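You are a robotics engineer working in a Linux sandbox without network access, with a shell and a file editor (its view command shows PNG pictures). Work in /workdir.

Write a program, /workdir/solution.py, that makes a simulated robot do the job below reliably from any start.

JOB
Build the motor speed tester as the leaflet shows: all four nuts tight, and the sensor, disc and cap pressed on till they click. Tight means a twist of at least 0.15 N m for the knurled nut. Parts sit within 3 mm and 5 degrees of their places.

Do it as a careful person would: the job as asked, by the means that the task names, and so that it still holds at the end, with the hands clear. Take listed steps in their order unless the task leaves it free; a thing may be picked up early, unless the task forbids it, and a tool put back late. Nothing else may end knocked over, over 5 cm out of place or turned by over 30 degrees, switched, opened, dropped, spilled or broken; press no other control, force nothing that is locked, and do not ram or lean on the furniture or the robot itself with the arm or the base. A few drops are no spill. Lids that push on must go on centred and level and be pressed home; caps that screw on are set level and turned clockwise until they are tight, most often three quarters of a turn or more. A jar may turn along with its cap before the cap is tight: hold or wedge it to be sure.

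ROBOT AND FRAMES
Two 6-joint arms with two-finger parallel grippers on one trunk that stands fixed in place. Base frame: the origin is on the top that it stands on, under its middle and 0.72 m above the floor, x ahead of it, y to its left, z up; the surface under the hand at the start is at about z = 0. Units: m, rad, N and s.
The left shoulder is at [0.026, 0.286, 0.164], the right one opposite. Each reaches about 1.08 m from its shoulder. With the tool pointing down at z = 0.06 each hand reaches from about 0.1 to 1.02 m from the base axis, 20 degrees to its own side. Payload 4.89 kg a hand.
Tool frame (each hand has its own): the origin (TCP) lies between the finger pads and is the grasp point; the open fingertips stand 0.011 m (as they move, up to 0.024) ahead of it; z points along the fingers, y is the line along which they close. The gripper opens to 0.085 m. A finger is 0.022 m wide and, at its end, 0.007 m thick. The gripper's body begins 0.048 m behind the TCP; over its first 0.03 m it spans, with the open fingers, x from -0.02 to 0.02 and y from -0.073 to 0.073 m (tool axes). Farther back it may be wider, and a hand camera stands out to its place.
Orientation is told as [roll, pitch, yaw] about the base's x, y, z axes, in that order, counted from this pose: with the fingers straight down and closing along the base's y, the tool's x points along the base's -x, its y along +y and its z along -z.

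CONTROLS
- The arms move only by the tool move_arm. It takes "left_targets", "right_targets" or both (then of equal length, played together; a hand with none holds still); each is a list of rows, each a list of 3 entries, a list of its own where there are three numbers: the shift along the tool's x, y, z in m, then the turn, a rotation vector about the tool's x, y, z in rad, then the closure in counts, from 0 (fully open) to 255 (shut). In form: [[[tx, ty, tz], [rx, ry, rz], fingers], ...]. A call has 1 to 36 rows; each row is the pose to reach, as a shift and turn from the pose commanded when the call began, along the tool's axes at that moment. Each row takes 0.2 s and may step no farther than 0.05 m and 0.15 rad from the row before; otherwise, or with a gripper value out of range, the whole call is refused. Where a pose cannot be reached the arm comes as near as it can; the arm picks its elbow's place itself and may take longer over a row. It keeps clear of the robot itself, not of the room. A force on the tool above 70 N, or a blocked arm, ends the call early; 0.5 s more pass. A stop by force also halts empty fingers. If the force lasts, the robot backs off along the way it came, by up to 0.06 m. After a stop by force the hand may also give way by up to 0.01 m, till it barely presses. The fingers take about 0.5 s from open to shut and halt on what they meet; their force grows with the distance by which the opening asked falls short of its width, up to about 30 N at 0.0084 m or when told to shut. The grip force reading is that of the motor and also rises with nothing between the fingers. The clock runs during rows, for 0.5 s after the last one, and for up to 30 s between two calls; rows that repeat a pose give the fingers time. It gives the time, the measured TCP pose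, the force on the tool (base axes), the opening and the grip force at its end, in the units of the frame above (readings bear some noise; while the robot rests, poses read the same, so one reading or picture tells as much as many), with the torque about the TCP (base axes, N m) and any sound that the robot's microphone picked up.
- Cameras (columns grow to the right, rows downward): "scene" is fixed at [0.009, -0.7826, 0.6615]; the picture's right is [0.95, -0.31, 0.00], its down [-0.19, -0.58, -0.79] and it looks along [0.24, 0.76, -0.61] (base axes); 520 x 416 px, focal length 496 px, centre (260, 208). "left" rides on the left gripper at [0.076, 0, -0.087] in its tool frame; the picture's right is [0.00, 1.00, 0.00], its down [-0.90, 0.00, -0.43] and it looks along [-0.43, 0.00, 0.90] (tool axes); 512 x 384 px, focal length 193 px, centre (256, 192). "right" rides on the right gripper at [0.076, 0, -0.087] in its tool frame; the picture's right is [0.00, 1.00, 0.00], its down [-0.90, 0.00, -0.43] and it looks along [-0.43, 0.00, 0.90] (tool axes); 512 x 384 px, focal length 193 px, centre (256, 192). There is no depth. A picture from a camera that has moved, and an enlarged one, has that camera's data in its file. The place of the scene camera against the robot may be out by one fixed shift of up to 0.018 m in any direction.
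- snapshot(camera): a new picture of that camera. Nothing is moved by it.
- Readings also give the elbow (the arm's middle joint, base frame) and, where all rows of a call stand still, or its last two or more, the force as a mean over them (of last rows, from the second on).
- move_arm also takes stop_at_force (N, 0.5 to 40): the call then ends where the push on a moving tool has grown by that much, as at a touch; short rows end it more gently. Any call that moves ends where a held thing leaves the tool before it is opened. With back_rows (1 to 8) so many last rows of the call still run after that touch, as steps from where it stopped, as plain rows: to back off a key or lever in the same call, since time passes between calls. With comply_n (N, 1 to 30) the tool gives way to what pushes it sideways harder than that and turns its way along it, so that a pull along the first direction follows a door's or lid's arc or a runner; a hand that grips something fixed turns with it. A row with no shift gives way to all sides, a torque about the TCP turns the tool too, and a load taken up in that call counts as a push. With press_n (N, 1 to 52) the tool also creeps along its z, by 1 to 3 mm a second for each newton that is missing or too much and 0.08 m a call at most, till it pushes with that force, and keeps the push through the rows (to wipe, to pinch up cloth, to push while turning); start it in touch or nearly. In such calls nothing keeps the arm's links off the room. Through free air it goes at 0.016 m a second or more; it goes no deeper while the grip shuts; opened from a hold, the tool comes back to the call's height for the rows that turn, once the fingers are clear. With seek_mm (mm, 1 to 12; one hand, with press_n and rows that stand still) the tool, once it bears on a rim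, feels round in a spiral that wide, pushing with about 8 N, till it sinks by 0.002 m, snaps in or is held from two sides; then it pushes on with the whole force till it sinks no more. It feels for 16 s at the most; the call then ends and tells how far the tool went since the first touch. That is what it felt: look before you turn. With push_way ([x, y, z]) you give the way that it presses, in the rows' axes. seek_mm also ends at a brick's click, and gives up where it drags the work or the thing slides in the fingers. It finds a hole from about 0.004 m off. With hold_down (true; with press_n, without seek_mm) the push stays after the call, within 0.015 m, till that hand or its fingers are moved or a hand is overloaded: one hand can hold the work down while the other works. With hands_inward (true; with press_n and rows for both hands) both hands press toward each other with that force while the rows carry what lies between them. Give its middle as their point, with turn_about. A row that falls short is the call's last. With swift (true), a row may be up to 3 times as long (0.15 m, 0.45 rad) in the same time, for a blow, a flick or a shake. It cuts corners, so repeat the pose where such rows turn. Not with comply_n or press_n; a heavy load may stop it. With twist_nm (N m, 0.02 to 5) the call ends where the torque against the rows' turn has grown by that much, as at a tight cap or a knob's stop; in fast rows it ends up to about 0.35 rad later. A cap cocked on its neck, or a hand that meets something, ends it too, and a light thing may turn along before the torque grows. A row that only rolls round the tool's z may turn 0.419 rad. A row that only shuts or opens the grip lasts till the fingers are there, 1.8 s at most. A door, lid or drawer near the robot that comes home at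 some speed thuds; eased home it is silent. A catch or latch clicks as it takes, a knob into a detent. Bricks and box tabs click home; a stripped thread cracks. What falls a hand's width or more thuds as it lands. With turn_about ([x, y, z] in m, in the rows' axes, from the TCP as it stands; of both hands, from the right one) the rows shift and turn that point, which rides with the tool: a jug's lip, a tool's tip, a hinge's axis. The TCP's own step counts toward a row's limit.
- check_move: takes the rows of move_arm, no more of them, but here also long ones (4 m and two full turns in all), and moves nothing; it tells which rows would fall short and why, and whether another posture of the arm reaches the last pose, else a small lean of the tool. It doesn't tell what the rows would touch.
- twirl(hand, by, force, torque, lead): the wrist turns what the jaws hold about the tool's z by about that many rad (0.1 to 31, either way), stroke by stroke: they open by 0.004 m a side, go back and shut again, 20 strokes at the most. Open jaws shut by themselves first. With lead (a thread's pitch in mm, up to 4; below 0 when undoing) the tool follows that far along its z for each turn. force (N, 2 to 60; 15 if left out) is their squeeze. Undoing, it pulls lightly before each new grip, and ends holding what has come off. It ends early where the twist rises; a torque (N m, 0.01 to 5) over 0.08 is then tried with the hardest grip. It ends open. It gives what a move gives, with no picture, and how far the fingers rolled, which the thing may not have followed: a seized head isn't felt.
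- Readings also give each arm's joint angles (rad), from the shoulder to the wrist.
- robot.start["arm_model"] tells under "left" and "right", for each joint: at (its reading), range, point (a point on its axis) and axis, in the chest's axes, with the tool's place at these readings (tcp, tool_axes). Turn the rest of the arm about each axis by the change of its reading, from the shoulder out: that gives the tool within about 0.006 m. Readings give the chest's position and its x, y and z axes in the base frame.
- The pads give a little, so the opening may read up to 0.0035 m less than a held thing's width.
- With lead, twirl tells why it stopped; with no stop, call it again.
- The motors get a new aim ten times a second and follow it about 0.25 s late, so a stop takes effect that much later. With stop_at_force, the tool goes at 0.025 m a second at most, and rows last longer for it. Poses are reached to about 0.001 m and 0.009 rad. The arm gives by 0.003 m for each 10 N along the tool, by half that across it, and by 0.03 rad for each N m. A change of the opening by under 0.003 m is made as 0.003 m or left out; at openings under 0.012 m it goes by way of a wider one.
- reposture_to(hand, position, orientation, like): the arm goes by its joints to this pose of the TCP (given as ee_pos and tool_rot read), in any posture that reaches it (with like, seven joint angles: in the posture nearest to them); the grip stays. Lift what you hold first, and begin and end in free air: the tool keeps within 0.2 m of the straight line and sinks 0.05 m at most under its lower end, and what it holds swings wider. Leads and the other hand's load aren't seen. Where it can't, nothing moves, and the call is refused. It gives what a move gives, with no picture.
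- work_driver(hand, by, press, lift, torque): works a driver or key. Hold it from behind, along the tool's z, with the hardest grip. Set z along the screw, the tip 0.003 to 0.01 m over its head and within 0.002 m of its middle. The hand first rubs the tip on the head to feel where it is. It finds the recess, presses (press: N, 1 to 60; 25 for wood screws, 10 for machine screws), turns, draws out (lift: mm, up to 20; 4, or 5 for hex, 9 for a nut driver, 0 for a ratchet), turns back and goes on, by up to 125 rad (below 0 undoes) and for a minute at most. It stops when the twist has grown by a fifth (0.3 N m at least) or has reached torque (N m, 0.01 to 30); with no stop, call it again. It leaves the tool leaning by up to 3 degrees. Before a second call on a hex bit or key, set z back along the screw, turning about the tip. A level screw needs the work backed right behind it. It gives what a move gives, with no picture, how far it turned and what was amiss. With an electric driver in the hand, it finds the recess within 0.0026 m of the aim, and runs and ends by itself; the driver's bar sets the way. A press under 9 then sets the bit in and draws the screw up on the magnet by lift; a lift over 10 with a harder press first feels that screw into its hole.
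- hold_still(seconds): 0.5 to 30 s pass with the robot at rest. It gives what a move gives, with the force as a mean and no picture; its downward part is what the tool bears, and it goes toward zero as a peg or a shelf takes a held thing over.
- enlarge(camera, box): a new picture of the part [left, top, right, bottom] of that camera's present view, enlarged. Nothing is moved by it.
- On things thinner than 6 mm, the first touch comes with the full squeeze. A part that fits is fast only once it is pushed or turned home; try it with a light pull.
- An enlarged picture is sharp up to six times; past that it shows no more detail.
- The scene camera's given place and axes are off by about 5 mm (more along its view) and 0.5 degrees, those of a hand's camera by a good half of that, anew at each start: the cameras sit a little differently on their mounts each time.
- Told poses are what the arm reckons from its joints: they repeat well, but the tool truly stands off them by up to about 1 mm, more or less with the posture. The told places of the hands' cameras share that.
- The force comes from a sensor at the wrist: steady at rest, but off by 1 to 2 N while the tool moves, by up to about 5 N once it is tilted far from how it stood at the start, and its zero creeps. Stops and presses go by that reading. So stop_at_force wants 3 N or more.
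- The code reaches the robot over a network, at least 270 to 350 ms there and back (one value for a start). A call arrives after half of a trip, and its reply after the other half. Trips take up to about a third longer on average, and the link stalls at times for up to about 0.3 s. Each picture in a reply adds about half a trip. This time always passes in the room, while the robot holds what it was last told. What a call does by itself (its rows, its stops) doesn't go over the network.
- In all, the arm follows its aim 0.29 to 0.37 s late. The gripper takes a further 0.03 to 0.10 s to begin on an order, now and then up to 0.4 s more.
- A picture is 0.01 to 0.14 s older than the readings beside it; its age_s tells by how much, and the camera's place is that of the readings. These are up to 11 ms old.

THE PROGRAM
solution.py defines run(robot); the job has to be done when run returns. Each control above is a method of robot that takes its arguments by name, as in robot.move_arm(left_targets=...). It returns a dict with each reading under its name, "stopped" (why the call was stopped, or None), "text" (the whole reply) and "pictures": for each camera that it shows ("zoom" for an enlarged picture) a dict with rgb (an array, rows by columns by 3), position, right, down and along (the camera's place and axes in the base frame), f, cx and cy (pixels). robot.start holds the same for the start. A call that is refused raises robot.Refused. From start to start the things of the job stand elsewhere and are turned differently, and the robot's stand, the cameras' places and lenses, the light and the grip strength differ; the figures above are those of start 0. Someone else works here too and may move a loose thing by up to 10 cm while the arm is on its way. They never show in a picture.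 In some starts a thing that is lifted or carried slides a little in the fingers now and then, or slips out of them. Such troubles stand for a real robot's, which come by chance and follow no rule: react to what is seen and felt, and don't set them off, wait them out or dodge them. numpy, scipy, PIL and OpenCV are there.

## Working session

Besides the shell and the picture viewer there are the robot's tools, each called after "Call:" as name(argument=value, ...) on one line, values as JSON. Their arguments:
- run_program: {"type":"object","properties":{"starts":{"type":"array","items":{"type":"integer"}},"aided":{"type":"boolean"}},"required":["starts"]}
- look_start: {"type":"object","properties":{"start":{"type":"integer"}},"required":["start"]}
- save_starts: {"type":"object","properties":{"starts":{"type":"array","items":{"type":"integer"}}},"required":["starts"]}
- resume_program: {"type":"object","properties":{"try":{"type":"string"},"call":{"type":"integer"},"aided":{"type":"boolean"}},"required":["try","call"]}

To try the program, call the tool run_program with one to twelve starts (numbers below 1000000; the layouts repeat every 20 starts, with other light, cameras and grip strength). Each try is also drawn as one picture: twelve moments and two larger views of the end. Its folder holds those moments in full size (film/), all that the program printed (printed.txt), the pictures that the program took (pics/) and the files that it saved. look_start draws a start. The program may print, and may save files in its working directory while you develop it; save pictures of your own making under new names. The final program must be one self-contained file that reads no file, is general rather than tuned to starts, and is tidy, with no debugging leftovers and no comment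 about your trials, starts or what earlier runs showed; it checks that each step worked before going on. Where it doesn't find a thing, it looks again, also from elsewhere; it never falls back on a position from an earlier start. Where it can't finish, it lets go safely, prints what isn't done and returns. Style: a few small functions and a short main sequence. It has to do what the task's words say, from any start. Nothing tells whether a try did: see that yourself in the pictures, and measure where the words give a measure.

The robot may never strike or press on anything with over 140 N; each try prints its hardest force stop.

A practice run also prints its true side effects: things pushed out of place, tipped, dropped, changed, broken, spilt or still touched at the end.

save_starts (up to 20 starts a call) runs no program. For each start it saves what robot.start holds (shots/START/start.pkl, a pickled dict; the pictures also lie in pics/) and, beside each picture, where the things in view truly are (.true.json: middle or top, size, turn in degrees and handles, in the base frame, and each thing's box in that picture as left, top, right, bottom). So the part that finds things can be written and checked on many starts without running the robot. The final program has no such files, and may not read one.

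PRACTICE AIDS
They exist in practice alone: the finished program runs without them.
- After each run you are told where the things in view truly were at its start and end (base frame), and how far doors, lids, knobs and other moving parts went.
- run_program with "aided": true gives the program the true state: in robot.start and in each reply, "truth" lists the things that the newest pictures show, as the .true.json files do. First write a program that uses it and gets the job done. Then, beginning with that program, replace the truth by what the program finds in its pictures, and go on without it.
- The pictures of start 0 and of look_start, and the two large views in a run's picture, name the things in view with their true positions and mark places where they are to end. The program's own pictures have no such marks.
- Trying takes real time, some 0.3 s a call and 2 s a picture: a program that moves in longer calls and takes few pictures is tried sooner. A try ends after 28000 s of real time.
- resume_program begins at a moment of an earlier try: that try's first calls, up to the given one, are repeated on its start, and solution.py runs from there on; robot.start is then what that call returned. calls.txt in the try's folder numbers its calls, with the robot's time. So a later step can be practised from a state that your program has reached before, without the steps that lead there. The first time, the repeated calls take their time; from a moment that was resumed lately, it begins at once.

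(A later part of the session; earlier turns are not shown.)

```bash
cd /workdir && for d in runs/023_*; do echo "== $d"; grep '^##' $d/log.txt | cut -c1-170; done
```

```text
== runs/023_start40
## M inspect [16] <base [166.7, 119.3, 5.9] yaw105.5 tilt0.0 s0.84> d [-3.9, -3.8, 5.9] [0.0, 0.0, -0.4]
## M calibrate [18] <base [166.0, 118.8, 7.1] yaw105.8 tilt0.2 s0.87> d [-0.2, 0.8, 7.1] [0.1, 0.1, 0.3]
## M calibrate [20] <base [163.2, 123.4, 6.1] yaw105.7 tilt0.2 s0.87> d [4.9, 2.3, 6.1] [-0.2, -0.1, 0.2]
## M calibrate [22] <base [167.5, 119.0, 6.5] yaw105.6 tilt0.2 s0.94> d [-0.5, -0.7, 6.5] [-0.1, 0.2, 0.1]
## M calibrate [24] <base [166.6, 119.6, 5.7] yaw105.7 tilt0.1 s0.91> d [0.3, 0.0, 5.7] [-0.1, -0.0, 0.2]
## M calibrate [26] <base [171.0, 123.9, 6.1] yaw105.7 tilt0.3 s0.91> d [3.3, -5.4, 6.1] [-0.3, -0.1, 0.2]
## CAL <base [166.9, 123.1, 0.0] yaw105.9 tilt0.0 s0.00> [1.4, 0.1, 6.9, -1.5, 2.1, -2.8]
## STOCK peg b(380,14)0.67 top p(486,184)0.83 nut(338,148)0.91 nut(202,-24)0.90 nut(354,202)0.89 nut(156,-158)0.85 motor(378,-212)0.58 senso(494,-362)0.60 disc(330,-348)0
## M inspect [28] <cap [149.5, -288.3, 0.0] yaw0.0 tilt0.0 s1.00> d [1.5, -0.3, 0.0] [0.0, 0.0, 0.0]
## M grasp [31] <cap [149.3, -287.9, 0.0] yaw0.0 tilt0.0 s1.00> d [-0.2, 0.4, 0.0] [0.0, 0.0, 0.0]
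## GATHERED <cap [225.3, -174.5, 0.0] yaw-90.0 tilt0.0 s0.00> <peg board [380.0, 14.0, 0.0] yaw0.0 tilt0.0 s0.67> <top plate [486.0, 184.0, 0.0] yaw175.4 tilt0.0 s0.83> <
## M inspect [42] <post [357.2, -8.1, 8.0] yaw1.7 tilt0.0 s1.00> d [-0.8, -0.1, 0.0] [0.0, 0.0, 1.7]
## M grasp [45] <post [357.4, -8.3, 8.0] yaw1.6 tilt0.0 s1.00> d [0.2, -0.3, 0.0] [0.0, 0.0, -0.1]
## DROPPED post [0.3777, -0.1183, 0.237] None
## LANDED {'name': 'square post', 'centre': [0.369, -0.061, 0.045], 'size': [0.015, 0.015, 0.09], 'yaw': -88.0, 'tilt': 0, 'foot_top_z': [0.0, 0.09]} from [0.3777, -0.118
## CLOSE 56 post
## M inspect [58] <post [356.2, 35.6, 8.0] yaw1.4 tilt0.0 s1.00> d [-1.8, -0.4, 0.0] [0.0, 0.0, 1.4]
## M grasp [61] <post [355.9, 36.0, 8.0] yaw1.4 tilt0.0 s1.00> d [-0.3, 0.3, 0.0] [0.0, 0.0, 0.1]
## DROPPED post [0.2703, 0.1315, 0.2372] None
## LANDED {'name': 'square post', 'centre': [0.278, 0.07, 0.008], 'size': [0.015, 0.015, 0.09], 'yaw': 2.0, 'tilt': 90, 'foot_top_z': [0.0, 0.015]} from [0.2703, 0.1315]
## CLOSE 72 post
## M inspect [74] <nut [338.2, 148.9, 0.0] yaw0.0 tilt0.0 s0.92> d [0.2, 0.9, 0.0] [0.0, 0.0, 0.0]
## M grasp [77] <nut [338.0, 148.6, 0.0] yaw0.0 tilt0.0 s0.98> d [-0.3, -0.2, 0.0] [0.0, 0.0, 0.0]
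## DROPPED nut [0.2941, 0.0312, 0.1731] None
## LANDED {'name': 'knurled nut', 'centre': [0.294, 0.111, 0.007], 'size': [0.022, 0.022, 0.014], 'yaw': 92.0, 'tilt': 180, 'foot_top_z': [0.0, 0.014]} from [0.2941, 0.03
## CLOSE 88 nut
## M inspect [90] <nut [202.5, -23.4, 0.0] yaw0.0 tilt0.0 s1.00> d [0.5, 0.6, 0.0] [0.0, 0.0, 0.0]
## M grasp [93] <nut [202.3, -23.2, 0.0] yaw0.0 tilt0.0 s0.96> d [-0.2, 0.2, 0.0] [0.0, 0.0, 0.0]
## DROPPED nut [0.2861, 0.0735, 0.1729] None
## LANDED {'name': 'knurled nut', 'centre': [0.294, 0.111, 0.007], 'size': [0.022, 0.022, 0.014], 'yaw': 92.0, 'tilt': 180, 'foot_top_z': [0.0, 0.014]} from [0.2861, 0.07
## CLOSE 104 nut
## M inspect [106] <nut [353.4, 201.4, 0.0] yaw0.0 tilt0.0 s0.83> d [-0.6, -0.6, 0.0] [0.0, 0.0, 0.0]
## M grasp [109] <nut [353.0, 201.6, 0.0] yaw0.0 tilt0.0 s1.00> d [-0.4, 0.1, 0.0] [0.0, 0.0, 0.0]
## DROPPED nut [0.3074, 0.0882, 0.1733] None
## LANDED {'name': 'knurled nut', 'centre': [0.294, 0.111, 0.007], 'size': [0.022, 0.022, 0.014], 'yaw': 92.0, 'tilt': 180, 'foot_top_z': [0.0, 0.014]} from [0.3074, 0.08
## CLOSE 120 nut
## M inspect [122] <sensor [493.0, -361.4, 0.0] yaw70.1 tilt0.0 s1.00> d [0.2, 1.2, 0.0] [0.0, 0.0, 0.9]
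## M grasp [125] <sensor [492.9, -361.0, 0.0] yaw70.2 tilt0.0 s1.00> d [0.3, 0.2, 0.0] [0.0, 0.0, 0.1]
## DROPPED sensor [0.451, -0.2574, 0.1774] None
## LANDED {'name': 'speed sensor', 'centre': [0.477, -0.311, 0.01], 'size': [0.022, 0.028, 0.02], 'yaw': -105.0, 'tilt': 0, 'foot_top_z': [0.0, 0.02]} from [0.451, -0.257
## CLOSE 136 sensor
## M inspect [138] <cap [225.2, -174.9, 0.0] yaw-90.0 tilt0.0 s1.00> d [0.4, -0.1, 0.0] [0.0, 0.0, 0.0]
## M grasp [141] <cap [224.5, -175.0, 0.0] yaw-90.0 tilt0.0 s0.97> d [0.1, -0.7, 0.0] [0.0, 0.0, 0.0]
## DROPPED cap [0.2689, -0.2805, 0.1714] None
## LANDED {'name': 'shaft cap', 'centre': [0.221, -0.194, 0.01], 'size': [0.026, 0.026, 0.019], 'yaw': -98.0, 'tilt': 180, 'foot_top_z': [0.0, 0.019]} from [0.2689, -0.28
## CLOSE 152 cap
## M inspect [154] <motor [377.0, -212.5, 0.0] yaw36.7 tilt0.0 s0.98> d [-1.1, 0.3, 0.0] [0.0, 0.0, -4.2]
## KEY motor [0.84, 0.1]
## M grasp [157] <motor [376.8, -212.2, 0.0] yaw36.7 tilt0.0 s0.99> d [0.0, 0.3, 0.0] [0.0, 0.0, 0.1]
## DROPPED motor [0.4747, -0.2536, 0.2581] None
## LANDED {'name': 'test motor', 'centre': [0.305, -0.246, 0.02], 'size': [0.04, 0.058, 0.118], 'yaw': -12.0, 'tilt': 88, 'foot_top_z': [-0.015, 0.054]} from [0.4747, -0.
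## CLOSE 168 motor
## M inspect [170] <disc [329.5, -348.3, 0.0] yaw1.0 tilt0.0 s1.00> d [-0.5, -0.3, 0.0] [0.0, 0.0, 1.0]
## KEY disc [0.8, 0.71, 0.63]
## M grasp [173] <disc [329.2, -348.2, 0.0] yaw-29.0 tilt0.0 s1.00> d [-0.3, -0.0, 0.0] [0.0, 0.0, 0.0]
## DROPPED disc [0.4314, -0.312, 0.1745] None
## LANDED {'name': 'striped disc', 'centre': [0.371, -0.324, 0.009], 'size': [0.092, 0.092, 0.018], 'yaw': -32.0, 'tilt': 0, 'foot_top_z': [0.0, 0.018]} from [0.4314, -0.
## CLOSE 184 disc
## FINAL 184
== runs/023_start44
## M inspect [16] <base [175.2, -158.7, 3.8] yaw174.2 tilt0.0 s0.86> d [-1.2, 0.6, 3.8] [0.0, 0.0, -1.6]
## M calibrate [18] <base [175.9, -159.0, 3.5] yaw174.1 tilt0.3 s0.96> d [-0.8, 0.2, 3.5] [-0.0, 0.3, -0.0]
## M calibrate [20] <base [172.6, -154.7, 3.6] yaw174.2 tilt0.3 s0.91> d [3.0, -3.7, 3.6] [0.3, 0.0, -0.0]
## M calibrate [22] <base [177.0, -158.2, 3.7] yaw174.1 tilt0.4 s0.96> d [-1.8, -0.7, 3.7] [-0.0, 0.4, -0.0]
## M calibrate [24] <base [173.6, -158.3, 3.2] yaw174.2 tilt0.3 s0.94> d [1.7, -0.3, 3.2] [0.1, 0.3, 0.0]
## M calibrate [26] <base [178.8, -155.6, 3.7] yaw174.1 tilt0.2 s0.95> d [-3.3, -3.5, 3.7] [-0.2, 0.1, -0.0]
## CAL <base [175.7, -155.5, 0.0] yaw173.7 tilt0.0 s0.00> [1.2, 1.2, 4.6, 2.3, 0.3, 8.7]
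## STOCK peg b(390,100)0.70 top p(416,-120)0.91 nut(230,102)0.93 nut(224,16)0.93 nut(278,68)0.92 nut(308,230)0.86 motor(474,-380)0.53 senso(446,-282)0.65 disc(236,-308)0.
## M inspect [28] <cap [127.6, -309.3, 0.0] yaw0.0 tilt0.0 s1.00> d [-0.4, 0.7, 0.0] [0.0, 0.0, 0.0]
## M grasp [31] <cap [127.7, -308.6, 0.0] yaw0.0 tilt0.0 s0.89> d [0.1, 0.7, 0.0] [0.0, 0.0, 0.0]
## GATHERED <cap [315.5, -250.0, 0.0] yaw-150.2 tilt0.0 s0.00> <peg board [390.0, 100.0, 0.0] yaw16.4 tilt0.0 s0.70> <top plate [416.0, -120.0, 12.0] yaw91.1 tilt0.0 s0.9
## M inspect [43] <post [374.5, 73.5, 8.0] yaw15.5 tilt0.0 s0.98> d [-0.4, 0.9, 0.0] [0.0, 0.0, -0.8]
## M grasp [46] <post [374.5, 73.4, 8.0] yaw15.4 tilt0.0 s0.82> d [0.0, -0.1, 0.0] [0.0, 0.0, -0.1]
## DROPPED post [0.294, -0.0143, 0.2369] None
## LANDED {'name': 'square post', 'centre': [0.399, 0.01, 0.008], 'size': [0.015, 0.015, 0.09], 'yaw': 98.0, 'tilt': 90, 'foot_top_z': [0.0, 0.015]} from [0.294, -0.0143]
## CLOSE 57 post
## M inspect [59] <post [362.6, 115.8, 8.0] yaw15.4 tilt0.0 s1.00> d [0.2, 0.9, 0.0] [0.0, 0.0, -1.0]
## M grasp [62] <post [362.4, 115.7, 8.0] yaw15.4 tilt0.0 s1.00> d [-0.3, -0.1, 0.0] [0.0, 0.0, 0.0]
## DROPPED post [0.3573, 0.0103, 0.2379] None
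## LANDED {'name': 'square post', 'centre': [0.399, 0.01, 0.008], 'size': [0.015, 0.015, 0.09], 'yaw': 98.0, 'tilt': 90, 'foot_top_z': [0.0, 0.015]} from [0.3573, 0.0103]
## CLOSE 73 post
## M inspect [75] <nut [230.1, 102.7, 0.0] yaw0.0 tilt0.0 s1.00> d [0.1, 0.7, 0.0] [0.0, 0.0, 0.0]
## M grasp [78] <nut [230.3, 102.8, 0.0] yaw0.0 tilt0.0 s1.00> d [0.2, 0.1, 0.0] [0.0, 0.0, 0.0]
## DROPPED nut [0.2973, 0.0062, 0.1732] None
## LANDED {'name': 'knurled nut', 'centre': [0.08, 0.01, 0.007], 'size': [0.022, 0.022, 0.014], 'yaw': -120.0, 'tilt': 0, 'foot_top_z': [0.0, 0.014]} from [0.2973, 0.0062
## CLOSE 89 nut
## M inspect [91] <nut [223.4, 16.5, 0.0] yaw0.0 tilt0.0 s1.00> d [-0.6, 0.5, 0.0] [0.0, 0.0, 0.0]
## M grasp [94] <nut [223.5, 16.7, 0.0] yaw0.0 tilt0.0 s1.00> d [0.2, 0.2, 0.0] [0.0, 0.0, 0.0]
## DROPPED nut [0.3274, -0.0499, 0.1732] None
## LANDED {'name': 'knurled nut', 'centre': [0.205, 0.058, 0.007], 'size': [0.022, 0.022, 0.014], 'yaw': 67.0, 'tilt': 180, 'foot_top_z': [0.0, 0.014]} from [0.3274, -0.0
## CLOSE 105 nut
## M inspect [107] <nut [278.0, 67.8, 0.0] yaw0.0 tilt0.0 s1.00> d [0.0, -0.2, 0.0] [0.0, 0.0, 0.0]
## M grasp [110] <nut [278.0, 67.8, 0.0] yaw0.0 tilt0.0 s1.00> d [0.0, 0.0, 0.0] [0.0, 0.0, 0.0]
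## FAILED something is in the fingers' way
## ERR something is in the fingers' way
## M inspect [116] <sensor [445.4, -282.4, 0.0] yaw106.9 tilt0.0 s1.00> d [-0.2, 0.8, 0.0] [0.0, 0.0, -3.9]
## M grasp [119] <sensor [445.2, -282.2, 0.0] yaw106.9 tilt0.0 s0.96> d [0.2, 0.1, 0.0] [0.0, 0.0, 0.0]
## DROPPED sensor [0.3286, -0.2405, 0.178] None
## LANDED {'name': 'speed sensor', 'centre': [0.373, -0.223, 0.014], 'size': [0.022, 0.028, 0.02], 'yaw': -82.0, 'tilt': 90, 'foot_top_z': [0.0, 0.028]} from [0.3286, -0.
## CLOSE 130 sensor
## M inspect [132] <cap [315.7, -252.0, 0.0] yaw-150.2 tilt0.0 s1.00> d [0.8, 1.9, 0.0] [0.0, 0.0, -0.0]
## M grasp [135] <cap [315.6, -252.2, 0.0] yaw-150.2 tilt0.0 s0.97> d [0.2, 0.1, 0.0] [0.0, 0.0, -0.0]
## DROPPED cap [0.4047, -0.3275, 0.1708] None
## LANDED {'name': 'shaft cap', 'centre': [0.381, -0.264, 0.01], 'size': [0.026, 0.026, 0.019], 'yaw': -108.0, 'tilt': 0, 'foot_top_z': [0.0, 0.019]} from [0.4047, -0.327
## CLOSE 146 cap
## M inspect [148] <motor [473.3, -380.3, 0.0] yaw105.9 tilt0.0 s1.00> d [-0.1, 0.7, 0.0] [0.0, 0.0, -0.5]
## KEY motor [0.8, -0.04]
## M grasp [151] <motor [473.7, -380.7, 0.0] yaw-74.2 tilt0.0 s1.00> d [0.5, 0.2, 0.0] [0.0, 0.0, -0.1]
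## DROPPED motor [0.3593, -0.3275, 0.258] None
## LANDED {'name': 'test motor', 'centre': [0.478, -0.427, 0.02], 'size': [0.04, 0.058, 0.118], 'yaw': -138.0, 'tilt': 88, 'foot_top_z': [-0.012, 0.051]} from [0.3593, -0
## CLOSE 162 motor
## M inspect [164] <disc [236.1, -307.7, 0.0] yaw0.2 tilt0.0 s1.00> d [0.1, 0.3, 0.0] [0.0, 0.0, 0.2]
## KEY disc [0.81, 0.68, 0.62]
## SKIP disc
## FINAL 164
== runs/023_start45
## M inspect [16] <base [329.8, 467.9, 2.8] yaw83.6 tilt0.0 s0.78> d [-1.4, 2.1, 2.8] [0.0, 0.0, 1.0]
## M calibrate [18] <base [329.7, 469.0, 2.9] yaw83.6 tilt0.5 s0.90> d [1.1, 0.2, 2.9] [-0.0, -0.5, 0.0]
## M calibrate [20] <base [333.6, 468.0, 2.5] yaw83.6 tilt0.5 s0.88> d [0.6, -3.8, 2.5] [-0.5, -0.0, 0.0]
## M calibrate [22] <base [329.6, 468.3, 2.5] yaw83.6 tilt0.3 s0.92> d [0.4, 0.2, 2.5] [-0.0, -0.3, 0.0]
## M calibrate [24] <base [330.3, 468.7, 2.5] yaw83.6 tilt0.4 s0.97> d [0.9, -0.4, 2.5] [-0.1, -0.4, -0.0]
## M calibrate [26] <base [330.6, 465.0, 2.2] yaw83.6 tilt0.2 s0.96> d [-2.8, -1.2, 2.2] [0.2, 0.1, -0.0]
## CAL <base [331.5, 466.9, 0.0] yaw83.4 tilt0.0 s0.00> [-0.7, 0.3, 2.6, 4.1, -5.2, 0.7]
## STOCK peg b(390,735)0.63 top p(462,527)0.85 nut(452,649)0.92 nut(246,601)0.91 nut(174,583)0.90 nut(298,631)0.88 motor(476,275)0.66 senso(174,385)0.61 disc(368,253)0.59
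## DRAG <base [331.5, 466.9, 0.0] yaw83.4 tilt0.0 s0.00> 5 <base [345.9, 466.5, 0.0] yaw93.7 tilt0.0 s0.00> <base [-71.0, 25.0, 69.7] yaw0.0 tilt37.2 s0.00>
## M grasp [29] <base [331.2, 466.3, 0.0] yaw83.4 tilt0.0 s0.83> d [-0.6, 0.2, 0.0] [0.0, 0.0, 0.0]
## M inspect [49] <base [345.6, 465.0, 0.0] yaw93.0 tilt0.0 s0.91> d [0.4, -1.6, 0.0] [0.0, 0.0, -0.7]
## STOCK peg b(388,733)0.63 top p(462,527)0.85 nut(246,601)0.91 nut(298,631)0.89 nut(174,583)0.89 nut(452,649)0.88 motor(478,275)0.74 senso(172,385)0.60 disc(368,253)0.59
## M inspect [51] <sensor [171.8, 387.2, 0.0] yaw170.3 tilt0.0 s0.00> d [1.2, -1.9, 0.0] [0.0, 0.0, 18.0]
## M inspect [53] <sensor [172.1, 385.5, 0.0] yaw152.9 tilt0.0 s1.00> d [0.1, -0.5, 0.0] [0.0, 0.0, 0.6]
## M grasp [56] <sensor [177.4, 385.6, 0.0] yaw148.6 tilt0.0 s0.12> d [-4.7, -2.5, 0.0] [0.0, 0.0, -4.4]
## FAILED the sensor is no longer there
## M inspect [72] <base [345.4, 465.0, 0.0] yaw93.0 tilt0.0 s0.90> d [0.1, 0.2, 0.0] [0.0, 0.0, -0.0]
## STOCK peg b(388,733)0.65 top p(462,527)0.83 nut(246,601)0.90 nut(174,583)0.90 nut(298,631)0.88 nut(452,649)0.87 motor(476,275)0.63 senso(108,311)0.72 disc(368,253)0.59
## M inspect [74] <sensor [107.1, 311.7, 0.0] yaw154.2 tilt0.0 s1.00> d [1.1, -0.2, 0.0] [0.0, 0.0, 1.9]
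## M inspect [76] <cap [189.5, 316.1, 0.0] yaw0.0 tilt0.0 s1.00> d [-0.5, -0.9, 0.0] [0.0, 0.0, 0.0]
## M grasp [79] <cap [189.4, 316.1, 0.0] yaw0.0 tilt0.0 s1.00> d [-0.1, -0.1, 0.0] [0.0, 0.0, 0.0]
## GATHERED <cap [465.1, 370.1, 0.0] yaw150.0 tilt0.0 s0.00> <peg board [388.0, 733.0, 0.0] yaw69.5 tilt0.0 s0.65> <top plate [462.0, 527.0, 12.0] yaw91.1 tilt0.0 s0.83> 
## M inspect [90] <post [401.6, 706.4, 8.0] yaw72.1 tilt0.0 s1.00> d [1.8, -0.0, 0.0] [0.0, 0.0, 2.6]
## M grasp [93] <post [401.7, 705.9, 8.0] yaw72.4 tilt0.0 s1.00> d [-0.4, -0.3, 0.0] [0.0, 0.0, 0.3]
## DROPPED post [0.2754, 0.7082, 0.2369] None
## LANDED {'name': 'square post', 'centre': [0.328, 0.654, 0.008], 'size': [0.015, 0.015, 0.09], 'yaw': -26.0, 'tilt': 90, 'foot_top_z': [0.0, 0.015]} from [0.2754, 0.708
## CLOSE 104 post
## M inspect [106] <post [359.8, 719.6, 8.0] yaw72.3 tilt0.0 s1.00> d [-0.4, -0.3, 0.0] [0.0, 0.0, 2.8]
## M grasp [109] <post [359.8, 719.1, 8.0] yaw72.3 tilt0.0 s1.00> d [-0.5, -0.2, 0.0] [0.0, 0.0, -0.0]
## DROPPED post [0.2603, 0.7158, 0.237] None
## LANDED {'name': 'square post', 'centre': [0.328, 0.654, 0.008], 'size': [0.015, 0.015, 0.09], 'yaw': -26.0, 'tilt': 90, 'foot_top_z': [0.0, 0.015]} from [0.2603, 0.715
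## CLOSE 120 post
## M inspect [122] <nut [245.0, 601.5, 0.0] yaw0.0 tilt0.0 s0.98> d [-1.0, 0.5, 0.0] [0.0, 0.0, 0.0]
## M grasp [125] <nut [244.6, 601.1, 0.0] yaw0.0 tilt0.0 s0.98> d [-0.4, -0.4, 0.0] [0.0, 0.0, 0.0]
## DROPPED nut [0.2928, 0.7137, 0.1729] None
## LANDED {'name': 'knurled nut', 'centre': [0.256, 0.63, 0.007], 'size': [0.022, 0.022, 0.014], 'yaw': 24.0, 'tilt': 0, 'foot_top_z': [0.0, 0.014]} from [0.2928, 0.7137]
## CLOSE 136 nut
## M inspect [138] <nut [173.1, 583.7, 0.0] yaw0.0 tilt0.0 s0.92> d [-0.9, 0.7, 0.0] [0.0, 0.0, 0.0]
## SKIP nut
## M inspect [140] <nut [173.1, 583.7, 0.0] yaw0.0 tilt0.0 s0.98> d [0.0, 0.0, 0.0] [0.0, 0.0, 0.0]
## SKIP nut
## M inspect [142] <sensor [107.0, 311.8, 0.0] yaw154.2 tilt0.0 s1.00> d [0.1, -0.1, 0.0] [0.0, 0.0, -0.0]
## SKIP sensor
## M inspect [144] <cap [465.3, 370.3, 0.0] yaw150.0 tilt0.0 s0.97> d [-0.1, -0.3, 0.0] [0.0, 0.0, 0.0]
## M grasp [147] <cap [464.9, 369.8, 0.0] yaw150.0 tilt0.0 s0.95> d [0.2, 0.6, 0.0] [0.0, 0.0, 0.0]
## DROPPED cap [0.5599, 0.3034, 0.1713] None
## LANDED {'name': 'shaft cap', 'centre': [0.516, 0.329, 0.01], 'size': [0.026, 0.026, 0.019], 'yaw': 81.0, 'tilt': 0, 'foot_top_z': [0.0, 0.019]} from [0.5599, 0.3034]
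## CLOSE 158 cap
## M inspect [160] <motor [476.9, 275.2, 0.0] yaw31.9 tilt0.0 s0.97> d [0.9, -0.3, 0.0] [0.0, 0.0, -0.8]
## KEY motor [0.65, 0.01]
## M grasp [163] <motor [476.4, 275.4, 0.0] yaw-148.1 tilt0.0 s0.90> d [0.3, -0.4, 0.0] [0.0, 0.0, -0.0]
## DROPPED motor [0.4401, 0.3843, 0.2581] None
< truncated lines 170-429 >
....0]
## M calibrate [26] <base [350.0, 488.2, -5.3] yaw87.3 tilt0.3 s0.97> d [-1.5, 4.8, -5.3] [0.1, -0.2, 0.0]
## CAL <base [353.0, 487.0, 0.0] yaw87.2 tilt0.0 s0.00> [-1.5, -0.2, -5.8, 1.1, 2.3, 2.3]
## STOCK peg b(408,713)0.66 top p(466,515)0.88 nut(212,555)0.93 nut(244,487)0.91 nut(328,733)0.89 nut(568,807)0.89 motor(310,201)0.56 senso(132,309)0.65 disc(284,303)0.59
## M inspect [28] <sensor [133.7, 310.4, 0.0] yaw114.9 tilt0.0 s0.00> d [1.2, -1.9, 0.0] [0.0, 0.0, 18.0]
## M inspect [30] <sensor [130.7, 310.6, 0.0] yaw95.6 tilt0.0 s1.00> d [1.8, 1.1, 0.0] [0.0, 0.0, -1.3]
## M grasp [33] <sensor [130.5, 310.4, 0.0] yaw95.6 tilt0.0 s1.00> d [-0.2, 0.2, 0.0] [0.0, 0.0, 0.0]
## GATHERED <sensor [390.4, 315.1, 0.0] yaw179.9 tilt0.0 s0.00> <peg board [408.0, 713.0, 0.0] yaw73.6 tilt0.0 s0.66> <top plate [466.0, 515.0, 12.0] yaw93.4 tilt0.0 s0.8
## M inspect [44] <post [421.2, 685.3, 8.0] yaw71.4 tilt0.0 s1.00> d [-0.9, 1.5, 0.0] [0.0, 0.0, -2.2]
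## M grasp [47] <post [420.9, 685.8, 8.0] yaw71.4 tilt0.0 s1.00> d [0.4, 0.5, 0.0] [0.0, 0.0, 0.0]
## DROPPED post [0.2936, 0.656, 0.2376] None
## LANDED {'name': 'square post', 'centre': [0.366, 0.672, 0.045], 'size': [0.015, 0.015, 0.09], 'yaw': -108.0, 'tilt': 0, 'foot_top_z': [0.0, 0.09]} from [0.2936, 0.656]
## CLOSE 58 post
## M inspect [60] <post [379.7, 699.7, 8.0] yaw71.3 tilt0.0 s1.00> d [1.3, 1.4, 0.0] [0.0, 0.0, -2.3]
## M grasp [63] <post [379.5, 699.5, 8.0] yaw71.4 tilt0.0 s1.00> d [-0.3, 0.1, 0.0] [0.0, 0.0, 0.1]
## DROPPED post [0.2815, 0.6251, 0.2372] None
## LANDED {'name': 'square post', 'centre': [0.366, 0.672, 0.045], 'size': [0.015, 0.015, 0.09], 'yaw': -108.0, 'tilt': 0, 'foot_top_z': [0.0, 0.09]} from [0.2815, 0.6251
## CLOSE 74 post
## M inspect [76] <nut [211.2, 555.1, 0.0] yaw0.0 tilt0.0 s0.98> d [-0.8, 0.1, 0.0] [0.0, 0.0, 0.0]
## SKIP nut
## M inspect [78] <nut [211.1, 555.2, 0.0] yaw0.0 tilt0.0 s1.00> d [-0.1, 0.1, 0.0] [0.0, 0.0, 0.0]
## SKIP nut
## M inspect [80] <nut [211.1, 555.2, 0.0] yaw0.0 tilt0.0 s1.00> d [0.0, -0.0, 0.0] [0.0, 0.0, 0.0]
## SKIP nut
## M inspect [82] <sensor [389.6, 314.7, 0.0] yaw-180.0 tilt0.0 s1.00> d [0.7, 0.3, 0.0] [0.0, 0.0, 0.1]
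## M grasp [85] <sensor [389.9, 314.3, 0.0] yaw-179.9 tilt0.0 s0.82> d [-0.3, 0.4, 0.0] [0.0, 0.0, 0.0]
## DROPPED sensor [0.5009, 0.2036, 0.1775] None
## LANDED {'name': 'speed sensor', 'centre': [0.507, 0.353, 0.013], 'size': [0.022, 0.028, 0.02], 'yaw': -152.0, 'tilt': 54, 'foot_top_z': [-0.004, 0.03]} from [0.5009, 0
## CLOSE 96 sensor
## M inspect [98] <cap [377.5, 237.0, 0.0] yaw0.0 tilt0.0 s1.00> d [-0.5, 0.0, 0.0] [0.0, 0.0, 0.0]
## M grasp [101] <cap [377.0, 237.0, 0.0] yaw0.0 tilt0.0 s0.83> d [-0.6, -0.0, 0.0] [0.0, 0.0, 0.0]
## DROPPED cap [0.4809, 0.3137, 0.1714] None
## LANDED {'name': 'shaft cap', 'centre': [0.414, 0.255, 0.01], 'size': [0.026, 0.026, 0.019], 'yaw': -89.0, 'tilt': 0, 'foot_top_z': [0.0, 0.019]} from [0.4809, 0.3137]
## CLOSE 112 cap
## M inspect [114] <motor [309.9, 201.7, 0.0] yaw175.0 tilt0.0 s1.00> d [0.2, -0.7, 0.0] [0.0, 0.0, 3.2]
## KEY motor [0.73, 0.02]
## M grasp [117] <motor [310.2, 202.2, 0.0] yaw175.1 tilt0.0 s1.00> d [-0.2, -0.5, 0.0] [0.0, 0.0, 0.1]
## DROPPED motor [0.4433, 0.2899, 0.258] None
## LANDED {'name': 'test motor', 'centre': [0.273, 0.214, 0.02], 'size': [0.04, 0.058, 0.118], 'yaw': 119.0, 'tilt': 88, 'foot_top_z': [-0.008, 0.047]} from [0.4433, 0.28
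## CLOSE 128 motor
## M inspect [130] <disc [284.0, 302.4, 0.0] yaw7.0 tilt0.0 s1.00> d [-0.0, -0.6, 0.0] [0.0, 0.0, 7.0]
## KEY disc [0.86, 0.67, 0.63]
## M grasp [133] <disc [284.2, 302.0, 0.0] yaw-98.0 tilt0.0 s0.98> d [0.4, 0.2, 0.0] [0.0, 0.0, 0.0]
## DROPPED disc [0.3867, 0.315, 0.1746] None
## LANDED {'name': 'striped disc', 'centre': [0.315, 0.306, 0.009], 'size': [0.092, 0.092, 0.018], 'yaw': -101.0, 'tilt': 0, 'foot_top_z': [0.0, 0.018]} from [0.3867, 0.3
## CLOSE 144 disc
## FINAL 144
== runs/023_start55
## M inspect [16] <base [337.8, -130.6, 1.7] yaw113.3 tilt0.0 s0.97> d [-1.2, -1.4, 1.7] [0.0, 0.0, 1.1]
## M calibrate [18] <base [338.1, -131.0, 1.5] yaw113.3 tilt0.1 s0.95> d [-0.5, -0.1, 1.5] [0.1, 0.1, -0.0]
## M calibrate [20] <base [335.3, -128.5, 1.4] yaw113.4 tilt0.1 s0.96> d [2.9, 1.5, 1.4] [0.0, -0.1, 0.1]
## M calibrate [22] <base [338.2, -130.7, 1.5] yaw113.3 tilt0.2 s0.96> d [-0.3, -0.4, 1.5] [0.1, 0.1, -0.0]
## M calibrate [24] <base [337.0, -130.7, 1.3] yaw113.3 tilt0.1 s0.94> d [0.2, 0.8, 1.3] [0.1, -0.0, 0.0]
## M calibrate [26] <base [339.6, -128.3, 1.7] yaw113.3 tilt0.2 s0.94> d [1.4, -2.7, 1.7] [-0.1, 0.1, 0.0]
## CAL <base [337.5, -128.7, 0.0] yaw113.1 tilt0.0 s0.00> [1.7, -0.5, 1.5, -1.4, -0.6, 4.8]
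## STOCK peg b(382,44)0.71 top p(474,-114)0.93 nut(228,-86)0.92 nut(206,102)0.91 nut(356,188)0.88 nut(176,-84)0.80 motor(134,-202)0.51 senso(438,-368)0.58 disc(300,-312)0
## M inspect [28] <cap [197.5, -435.7, 0.0] yaw0.0 tilt0.0 s0.00> d [1.5, -1.7, 0.0] [0.0, 0.0, 0.0]
## M inspect [30] <cap [196.9, -433.7, 0.0] yaw0.0 tilt0.0 s1.00> d [0.9, 0.3, 0.0] [0.0, 0.0, 0.0]
## M grasp [34] <cap [197.5, -433.5, 0.0] yaw0.0 tilt0.0 s0.81> d [0.6, 0.2, 0.0] [0.0, 0.0, 0.0]
## GATHERED <cap [254.6, -204.9, 0.0] yaw89.9 tilt0.0 s0.00> <peg board [382.0, 44.0, 0.0] yaw85.9 tilt0.0 s0.71> <top plate [474.0, -114.0, 12.0] yaw88.9 tilt0.0 s0.93> 
## M inspect [45] <post [402.5, 21.1, 8.0] yaw85.3 tilt0.0 s1.00> d [0.6, -0.1, 0.0] [0.0, 0.0, -0.6]
## M grasp [48] <post [402.4, 20.8, 8.0] yaw85.2 tilt0.0 s1.00> d [-0.3, 0.1, 0.0] [0.0, 0.0, -0.1]
## DROPPED post [0.4829, 0.0989, 0.2372] None
## LANDED {'name': 'square post', 'centre': [0.482, 0.043, 0.008], 'size': [0.015, 0.015, 0.09], 'yaw': -94.0, 'tilt': 90, 'foot_top_z': [0.0, 0.015]} from [0.4829, 0.098
## CLOSE 59 post
## M inspect [61] <post [358.6, 24.6, 8.0] yaw85.4 tilt0.0 s1.00> d [1.0, -0.0, 0.0] [0.0, 0.0, -0.5]
## M grasp [64] <post [358.7, 24.2, 8.0] yaw85.3 tilt0.0 s1.00> d [-0.5, -0.1, 0.0] [0.0, 0.0, -0.2]
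## DROPPED post [0.3053, 0.1171, 0.2374] None
## LANDED {'name': 'square post', 'centre': [0.283, 0.056, 0.008], 'size': [0.015, 0.015, 0.09], 'yaw': -98.0, 'tilt': 90, 'foot_top_z': [0.0, 0.015]} from [0.3053, 0.117
## CLOSE 75 post
## M inspect [77] <nut [228.7, -85.8, 0.0] yaw0.0 tilt0.0 s1.00> d [0.7, 0.2, 0.0] [0.0, 0.0, 0.0]
## M grasp [80] <nut [228.9, -85.8, 0.0] yaw0.0 tilt0.0 s1.00> d [0.2, -0.0, 0.0] [0.0, 0.0, 0.0]
## DROPPED nut [0.2385, 0.0271, 0.1729] None
## LANDED {'name': 'knurled nut', 'centre': [0.337, -0.004, 0.011], 'size': [0.022, 0.022, 0.014], 'yaw': 92.0, 'tilt': 90, 'foot_top_z': [-0.005, 0.026]} from [0.2385, 0
## CLOSE 91 nut
## M inspect [93] <nut [205.5, 101.6, 0.0] yaw0.0 tilt0.0 s1.00> d [-0.5, -0.4, 0.0] [0.0, 0.0, 0.0]
## M grasp [96] <nut [205.4, 101.0, 0.0] yaw0.0 tilt0.0 s1.00> d [-0.1, -0.6, 0.0] [0.0, 0.0, 0.0]
## DROPPED nut [0.2239, -0.0113, 0.1732] None
## LANDED {'name': 'knurled nut', 'centre': [0.215, 0.047, 0.007], 'size': [0.022, 0.022, 0.014], 'yaw': 120.0, 'tilt': 0, 'foot_top_z': [0.0, 0.014]} from [0.2239, -0.01
## CLOSE 107 nut
## M inspect [109] <nut [357.1, 187.6, 0.0] yaw0.0 tilt0.0 s0.75> d [1.1, -0.4, 0.0] [0.0, 0.0, 0.0]
## M grasp [112] <nut [356.8, 187.5, 0.0] yaw0.0 tilt0.0 s0.98> d [-0.3, -0.1, 0.0] [0.0, 0.0, 0.0]
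## DROPPED nut [0.4822, 0.0818, 0.1729] None
## LANDED {'name': 'knurled nut', 'centre': [0.416, 0.137, 0.007], 'size': [0.022, 0.022, 0.014], 'yaw': -171.0, 'tilt': 0, 'foot_top_z': [0.0, 0.014]} from [0.4822, 0.08
## CLOSE 123 nut
## M inspect [125] <sensor [438.8, -366.9, 0.0] yaw115.6 tilt0.0 s1.00> d [0.8, -1.1, 0.0] [0.0, 0.0, 4.8]
## M grasp [128] <sensor [438.7, -366.8, 0.0] yaw115.5 tilt0.0 s0.97> d [0.1, 0.0, 0.0] [0.0, 0.0, -0.1]
## DROPPED sensor [0.4661, -0.2648, 0.1782] None
## LANDED {'name': 'speed sensor', 'centre': [0.42, -0.258, 0.009], 'size': [0.022, 0.028, 0.02], 'yaw': -65.0, 'tilt': 40, 'foot_top_z': [-0.005, 0.024]} from [0.4661, -
## CLOSE 139 sensor
## M inspect [141] <cap [253.9, -204.4, 0.0] yaw89.9 tilt0.0 s1.00> d [0.5, 0.7, 0.0] [0.0, 0.0, 0.0]
## M grasp [144] <cap [253.7, -204.7, 0.0] yaw89.9 tilt0.0 s0.89> d [-0.2, 0.2, 0.0] [0.0, 0.0, 0.0]
## DROPPED cap [0.386, -0.2918, 0.1708] None
## LANDED {'name': 'shaft cap', 'centre': [0.308, -0.241, 0.01], 'size': [0.026, 0.026, 0.019], 'yaw': 94.0, 'tilt': 180, 'foot_top_z': [0.0, 0.019]} from [0.386, -0.2918
## CLOSE 155 cap
## M inspect [157] <motor [135.1, -202.7, 0.0] yaw158.0 tilt0.0 s1.00> d [-1.3, 0.2, 0.0] [0.0, 0.0, 2.6]
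## KEY motor [0.82, 0.12]
## M grasp [160] <motor [135.2, -203.0, 0.0] yaw158.0 tilt0.0 s0.99> d [-0.1, 0.2, 0.0] [0.0, 0.0, -0.0]
## DROPPED motor [0.242, -0.2371, 0.2581] None
## LANDED {'name': 'test motor', 'centre': [0.096, -0.172, 0.02], 'size': [0.04, 0.058, 0.118], 'yaw': -123.0, 'tilt': 88, 'foot_top_z': [-0.008, 0.047]} from [0.242, -0.
## CLOSE 171 motor
## M inspect [173] <disc [299.7, -312.9, 0.0] yaw-0.5 tilt0.0 s1.00> d [-0.3, -0.9, 0.0] [0.0, 0.0, -0.5]
## KEY disc [0.89, 0.67, 0.67]
## M grasp [176] <disc [299.5, -313.0, 0.0] yaw-105.4 tilt0.0 s0.99> d [0.2, -0.2, 0.0] [0.0, 0.0, 0.0]
## DROPPED disc [0.2587, -0.2032, 0.1744] None
## LANDED {'name': 'striped disc', 'centre': [0.29, -0.273, 0.021], 'size': [0.092, 0.092, 0.018], 'yaw': -110.0, 'tilt': 16, 'foot_top_z': [-0.002, 0.044]} from [0.2587,
## CLOSE 187 disc
## FINAL 187
== runs/023_start79
## M inspect [10] <base [339.0, 614.4, 1.1] yaw79.4 tilt0.0 s0.84> d [-2.1, 2.7, 1.1] [0.0, 0.0, -1.1]
## M calibrate [12] <base [338.8, 615.0, 1.5] yaw79.5 tilt0.4 s0.89> d [0.5, 0.4, 1.5] [0.4, -0.2, 0.1]
## M calibrate [14] <base [340.2, 614.9, 0.9] yaw79.5 tilt0.5 s0.90> d [0.7, -1.1, 0.9] [0.3, -0.4, 0.1]
## M calibrate [16] <base [339.4, 615.1, 0.5] yaw79.5 tilt0.4 s0.86> d [0.7, -0.3, 0.5] [0.4, -0.2, 0.1]
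## M calibrate [18] <base [339.5, 614.6, 1.0] yaw79.4 tilt0.4 s0.97> d [0.3, -0.4, 1.0] [0.3, -0.1, 0.0]
## M calibrate [20] <base [339.4, 614.6, 1.0] yaw79.5 tilt0.4 s0.92> d [0.3, -0.3, 1.0] [0.4, -0.2, 0.1]
## CAL <base [340.2, 613.9, 0.0] yaw79.8 tilt0.0 s0.00> [0.4, -1.6, 0.4, -5.6, -1.4, -7.1]
## STOCK peg b(376,828)0.55 top p(468,610)0.85 nut(192,508)0.90 nut(234,654)0.88 nut(276,750)0.77 nut(230,408)0.71 motor(230,390)0.73 senso(322,426)0.62 disc(406,412)0.40
## M inspect [22] <motor [228.5, 389.7, 0.0] yaw28.1 tilt0.0 s0.98> d [-1.5, 0.4, 0.0] [0.0, 0.0, 3.6]
## KEY motor [0.77, 0.02]
## M grasp [25] <motor [230.7, 390.6, 0.0] yaw-151.9 tilt0.0 s1.00> d [-2.3, 0.3, 0.0] [0.0, 0.0, -0.0]
## M inspect [48] <base [339.8, 613.8, 0.0] yaw79.8 tilt0.0 s0.85> d [-0.1, 0.4, 0.0] [0.0, 0.0, 0.0]
## STOCK peg b(376,830)0.57 top p(470,610)0.84 nut(232,804)0.94 nut(190,508)0.92 nut(276,750)0.89 nut(234,652)0.89 motor(480,796)0.62 senso(320,426)0.63 disc(406,412)0.40
## M inspect [50] <nut [188.8, 506.7, 0.0] yaw0.0 tilt0.0 s0.83> d [-1.2, -1.3, 0.0] [0.0, 0.0, 0.0]
## M grasp [53] <nut [190.0, 508.2, 0.0] yaw0.0 tilt0.0 s0.96> d [1.2, 1.6, 0.0] [0.0, 0.0, 0.0]
## GATHERED <nut [224.7, 720.0, 0.0] yaw120.1 tilt0.0 s0.00> <peg board [376.0, 830.0, 0.0] yaw61.4 tilt0.0 s0.57> <top plate [470.0, 610.0, 12.0] yaw88.9 tilt0.0 s0.84> 
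## M inspect [64] <post [383.2, 799.6, 8.0] yaw60.2 tilt0.0 s1.00> d [-1.2, 1.2, 0.0] [0.0, 0.0, -1.1]
## M grasp [67] <post [384.4, 798.2, 8.0] yaw60.6 tilt0.0 s0.84> d [-0.6, -1.7, 0.0] [0.0, 0.0, 0.4]
## DROPPED post [0.2512, 0.7047, 0.237] None
## LANDED {'name': 'square post', 'centre': [0.307, 0.744, 0.045], 'size': [0.015, 0.015, 0.09], 'yaw': -119.0, 'tilt': 0, 'foot_top_z': [0.0, 0.09]} from [0.2512, 0.7047
## CLOSE 78 post
## M inspect [80] <post [345.0, 821.2, 8.0] yaw60.2 tilt0.0 s1.00> d [-0.5, 1.0, 0.0] [0.0, 0.0, -1.1]
## M grasp [83] <post [344.5, 821.0, 8.0] yaw60.1 tilt0.0 s1.00> d [-0.5, 0.3, 0.0] [0.0, 0.0, -0.1]
## DROPPED post [0.4445, 0.7573, 0.237] None
## LANDED {'name': 'square post', 'centre': [0.324, 0.793, 0.008], 'size': [0.015, 0.015, 0.09], 'yaw': -123.0, 'tilt': 90, 'foot_top_z': [0.0, 0.015]} from [0.4445, 0.75
## CLOSE 94 post
## M inspect [96] <nut [223.4, 720.4, 0.0] yaw120.1 tilt0.0 s1.00> d [1.0, 0.8, 0.0] [0.0, 0.0, 0.0]
## M grasp [99] <nut [223.3, 720.5, 0.0] yaw120.1 tilt0.0 s1.00> d [0.2, 0.1, 0.0] [0.0, 0.0, 0.0]
## DROPPED nut [0.2832, 0.8365, 0.173] None
## LANDED {'name': 'knurled nut', 'centre': [0.297, 0.673, 0.007], 'size': [0.022, 0.022, 0.014], 'yaw': -168.0, 'tilt': 180, 'foot_top_z': [0.0, 0.014]} from [0.2832, 0.
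## CLOSE 110 nut
## M inspect [112] <nut [230.8, 803.1, 0.0] yaw0.0 tilt0.0 s1.00> d [-1.2, -0.9, 0.0] [0.0, 0.0, 0.0]
## M grasp [115] <nut [232.0, 802.1, 0.0] yaw0.0 tilt0.0 s1.00> d [1.2, -1.1, 0.0] [0.0, 0.0, 0.0]
## DROPPED nut [0.2695, 0.6987, 0.173] None
## LANDED {'name': 'knurled nut', 'centre': [0.297, 0.673, 0.007], 'size': [0.022, 0.022, 0.014], 'yaw': -168.0, 'tilt': 180, 'foot_top_z': [0.0, 0.014]} from [0.2695, 0.
## CLOSE 126 nut
## M inspect [128] <nut [274.3, 748.8, 0.0] yaw0.0 tilt0.0 s1.00> d [-1.7, -1.2, 0.0] [0.0, 0.0, 0.0]
## M grasp [131] <nut [273.9, 749.3, 0.0] yaw0.0 tilt0.0 s0.96> d [-0.4, 0.5, 0.0] [0.0, 0.0, 0.0]
## DROPPED nut [0.3406, 0.8435, 0.1729] None
## LANDED {'name': 'knurled nut', 'centre': [0.241, 0.776, 0.007], 'size': [0.022, 0.022, 0.014], 'yaw': -14.0, 'tilt': 0, 'foot_top_z': [0.0, 0.014]} from [0.3406, 0.843
## CLOSE 142 nut
## M inspect [144] <sensor [319.5, 425.5, 0.0] yaw3.1 tilt0.0 s1.00> d [-0.5, -0.5, 0.0] [0.0, 0.0, 3.1]
## M grasp [147] <sensor [319.2, 425.6, 0.0] yaw2.8 tilt0.0 s0.89> d [-0.3, 0.1, 0.0] [0.0, 0.0, -0.3]
## DROPPED sensor [0.4155, 0.3037, 0.1773] None
## LANDED {'name': 'speed sensor', 'centre': [0.362, 0.355, 0.009], 'size': [0.022, 0.028, 0.02], 'yaw': -178.0, 'tilt': 40, 'foot_top_z': [-0.005, 0.024]} from [0.4155, 
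## CLOSE 158 sensor
## M inspect [160] <cap [364.4, 314.2, 0.0] yaw0.0 tilt0.0 s0.89> d [0.4, 0.2, 0.0] [0.0, 0.0, 0.0]
## M grasp [163] <cap [363.9, 312.7, 0.0] yaw0.0 tilt0.0 s0.72> d [-0.5, -1.5, 0.0] [0.0, 0.0, 0.0]
## DROPPED cap [0.4888, 0.4249, 0.171] None
## LANDED {'name': 'shaft cap', 'centre': [0.435, 0.379, 0.013], 'size': [0.026, 0.026, 0.019], 'yaw': -83.0, 'tilt': 0, 'foot_top_z': [0.003, 0.022]} from [0.4888, 0.424
## CLOSE 174 cap
## M inspect [176] <motor [479.1, 794.6, 0.0] yaw-0.1 tilt0.0 s0.89> d [-0.9, -1.4, 0.0] [0.0, 0.0, -0.1]
## KEY motor [0.56, 0.03]
## M grasp [179] <motor [479.2, 794.0, 0.0] yaw-0.2 tilt0.0 s0.96> d [0.1, -0.6, 0.0] [0.0, 0.0, -0.1]
## DROPPED motor [0.4477, 0.8663, 0.2583] None
## LANDED {'name': 'test motor', 'centre': [0.479, 0.795, 0.059], 'size': [0.04, 0.058, 0.118], 'yaw': 0.0, 'tilt': 0, 'foot_top_z': [0.0, 0.118]} from [0.4477, 0.8663]
## CLOSE 190 motor
## M inspect [192] <disc [405.5, 412.0, 0.0] yaw1.3 tilt0.0 s0.98> d [-0.5, 0.0, 0.0] [0.0, 0.0, 1.3]
## KEY disc [0.81, 0.74, 0.67]
## M grasp [195] <disc [405.6, 412.8, 0.0] yaw166.3 tilt0.0 s0.89> d [0.1, -0.7, 0.0] [0.0, 0.0, -0.0]
## FAILED the part slipped out of the fingers
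## ERR the part slipped out of the fingers
## FINAL 201
```

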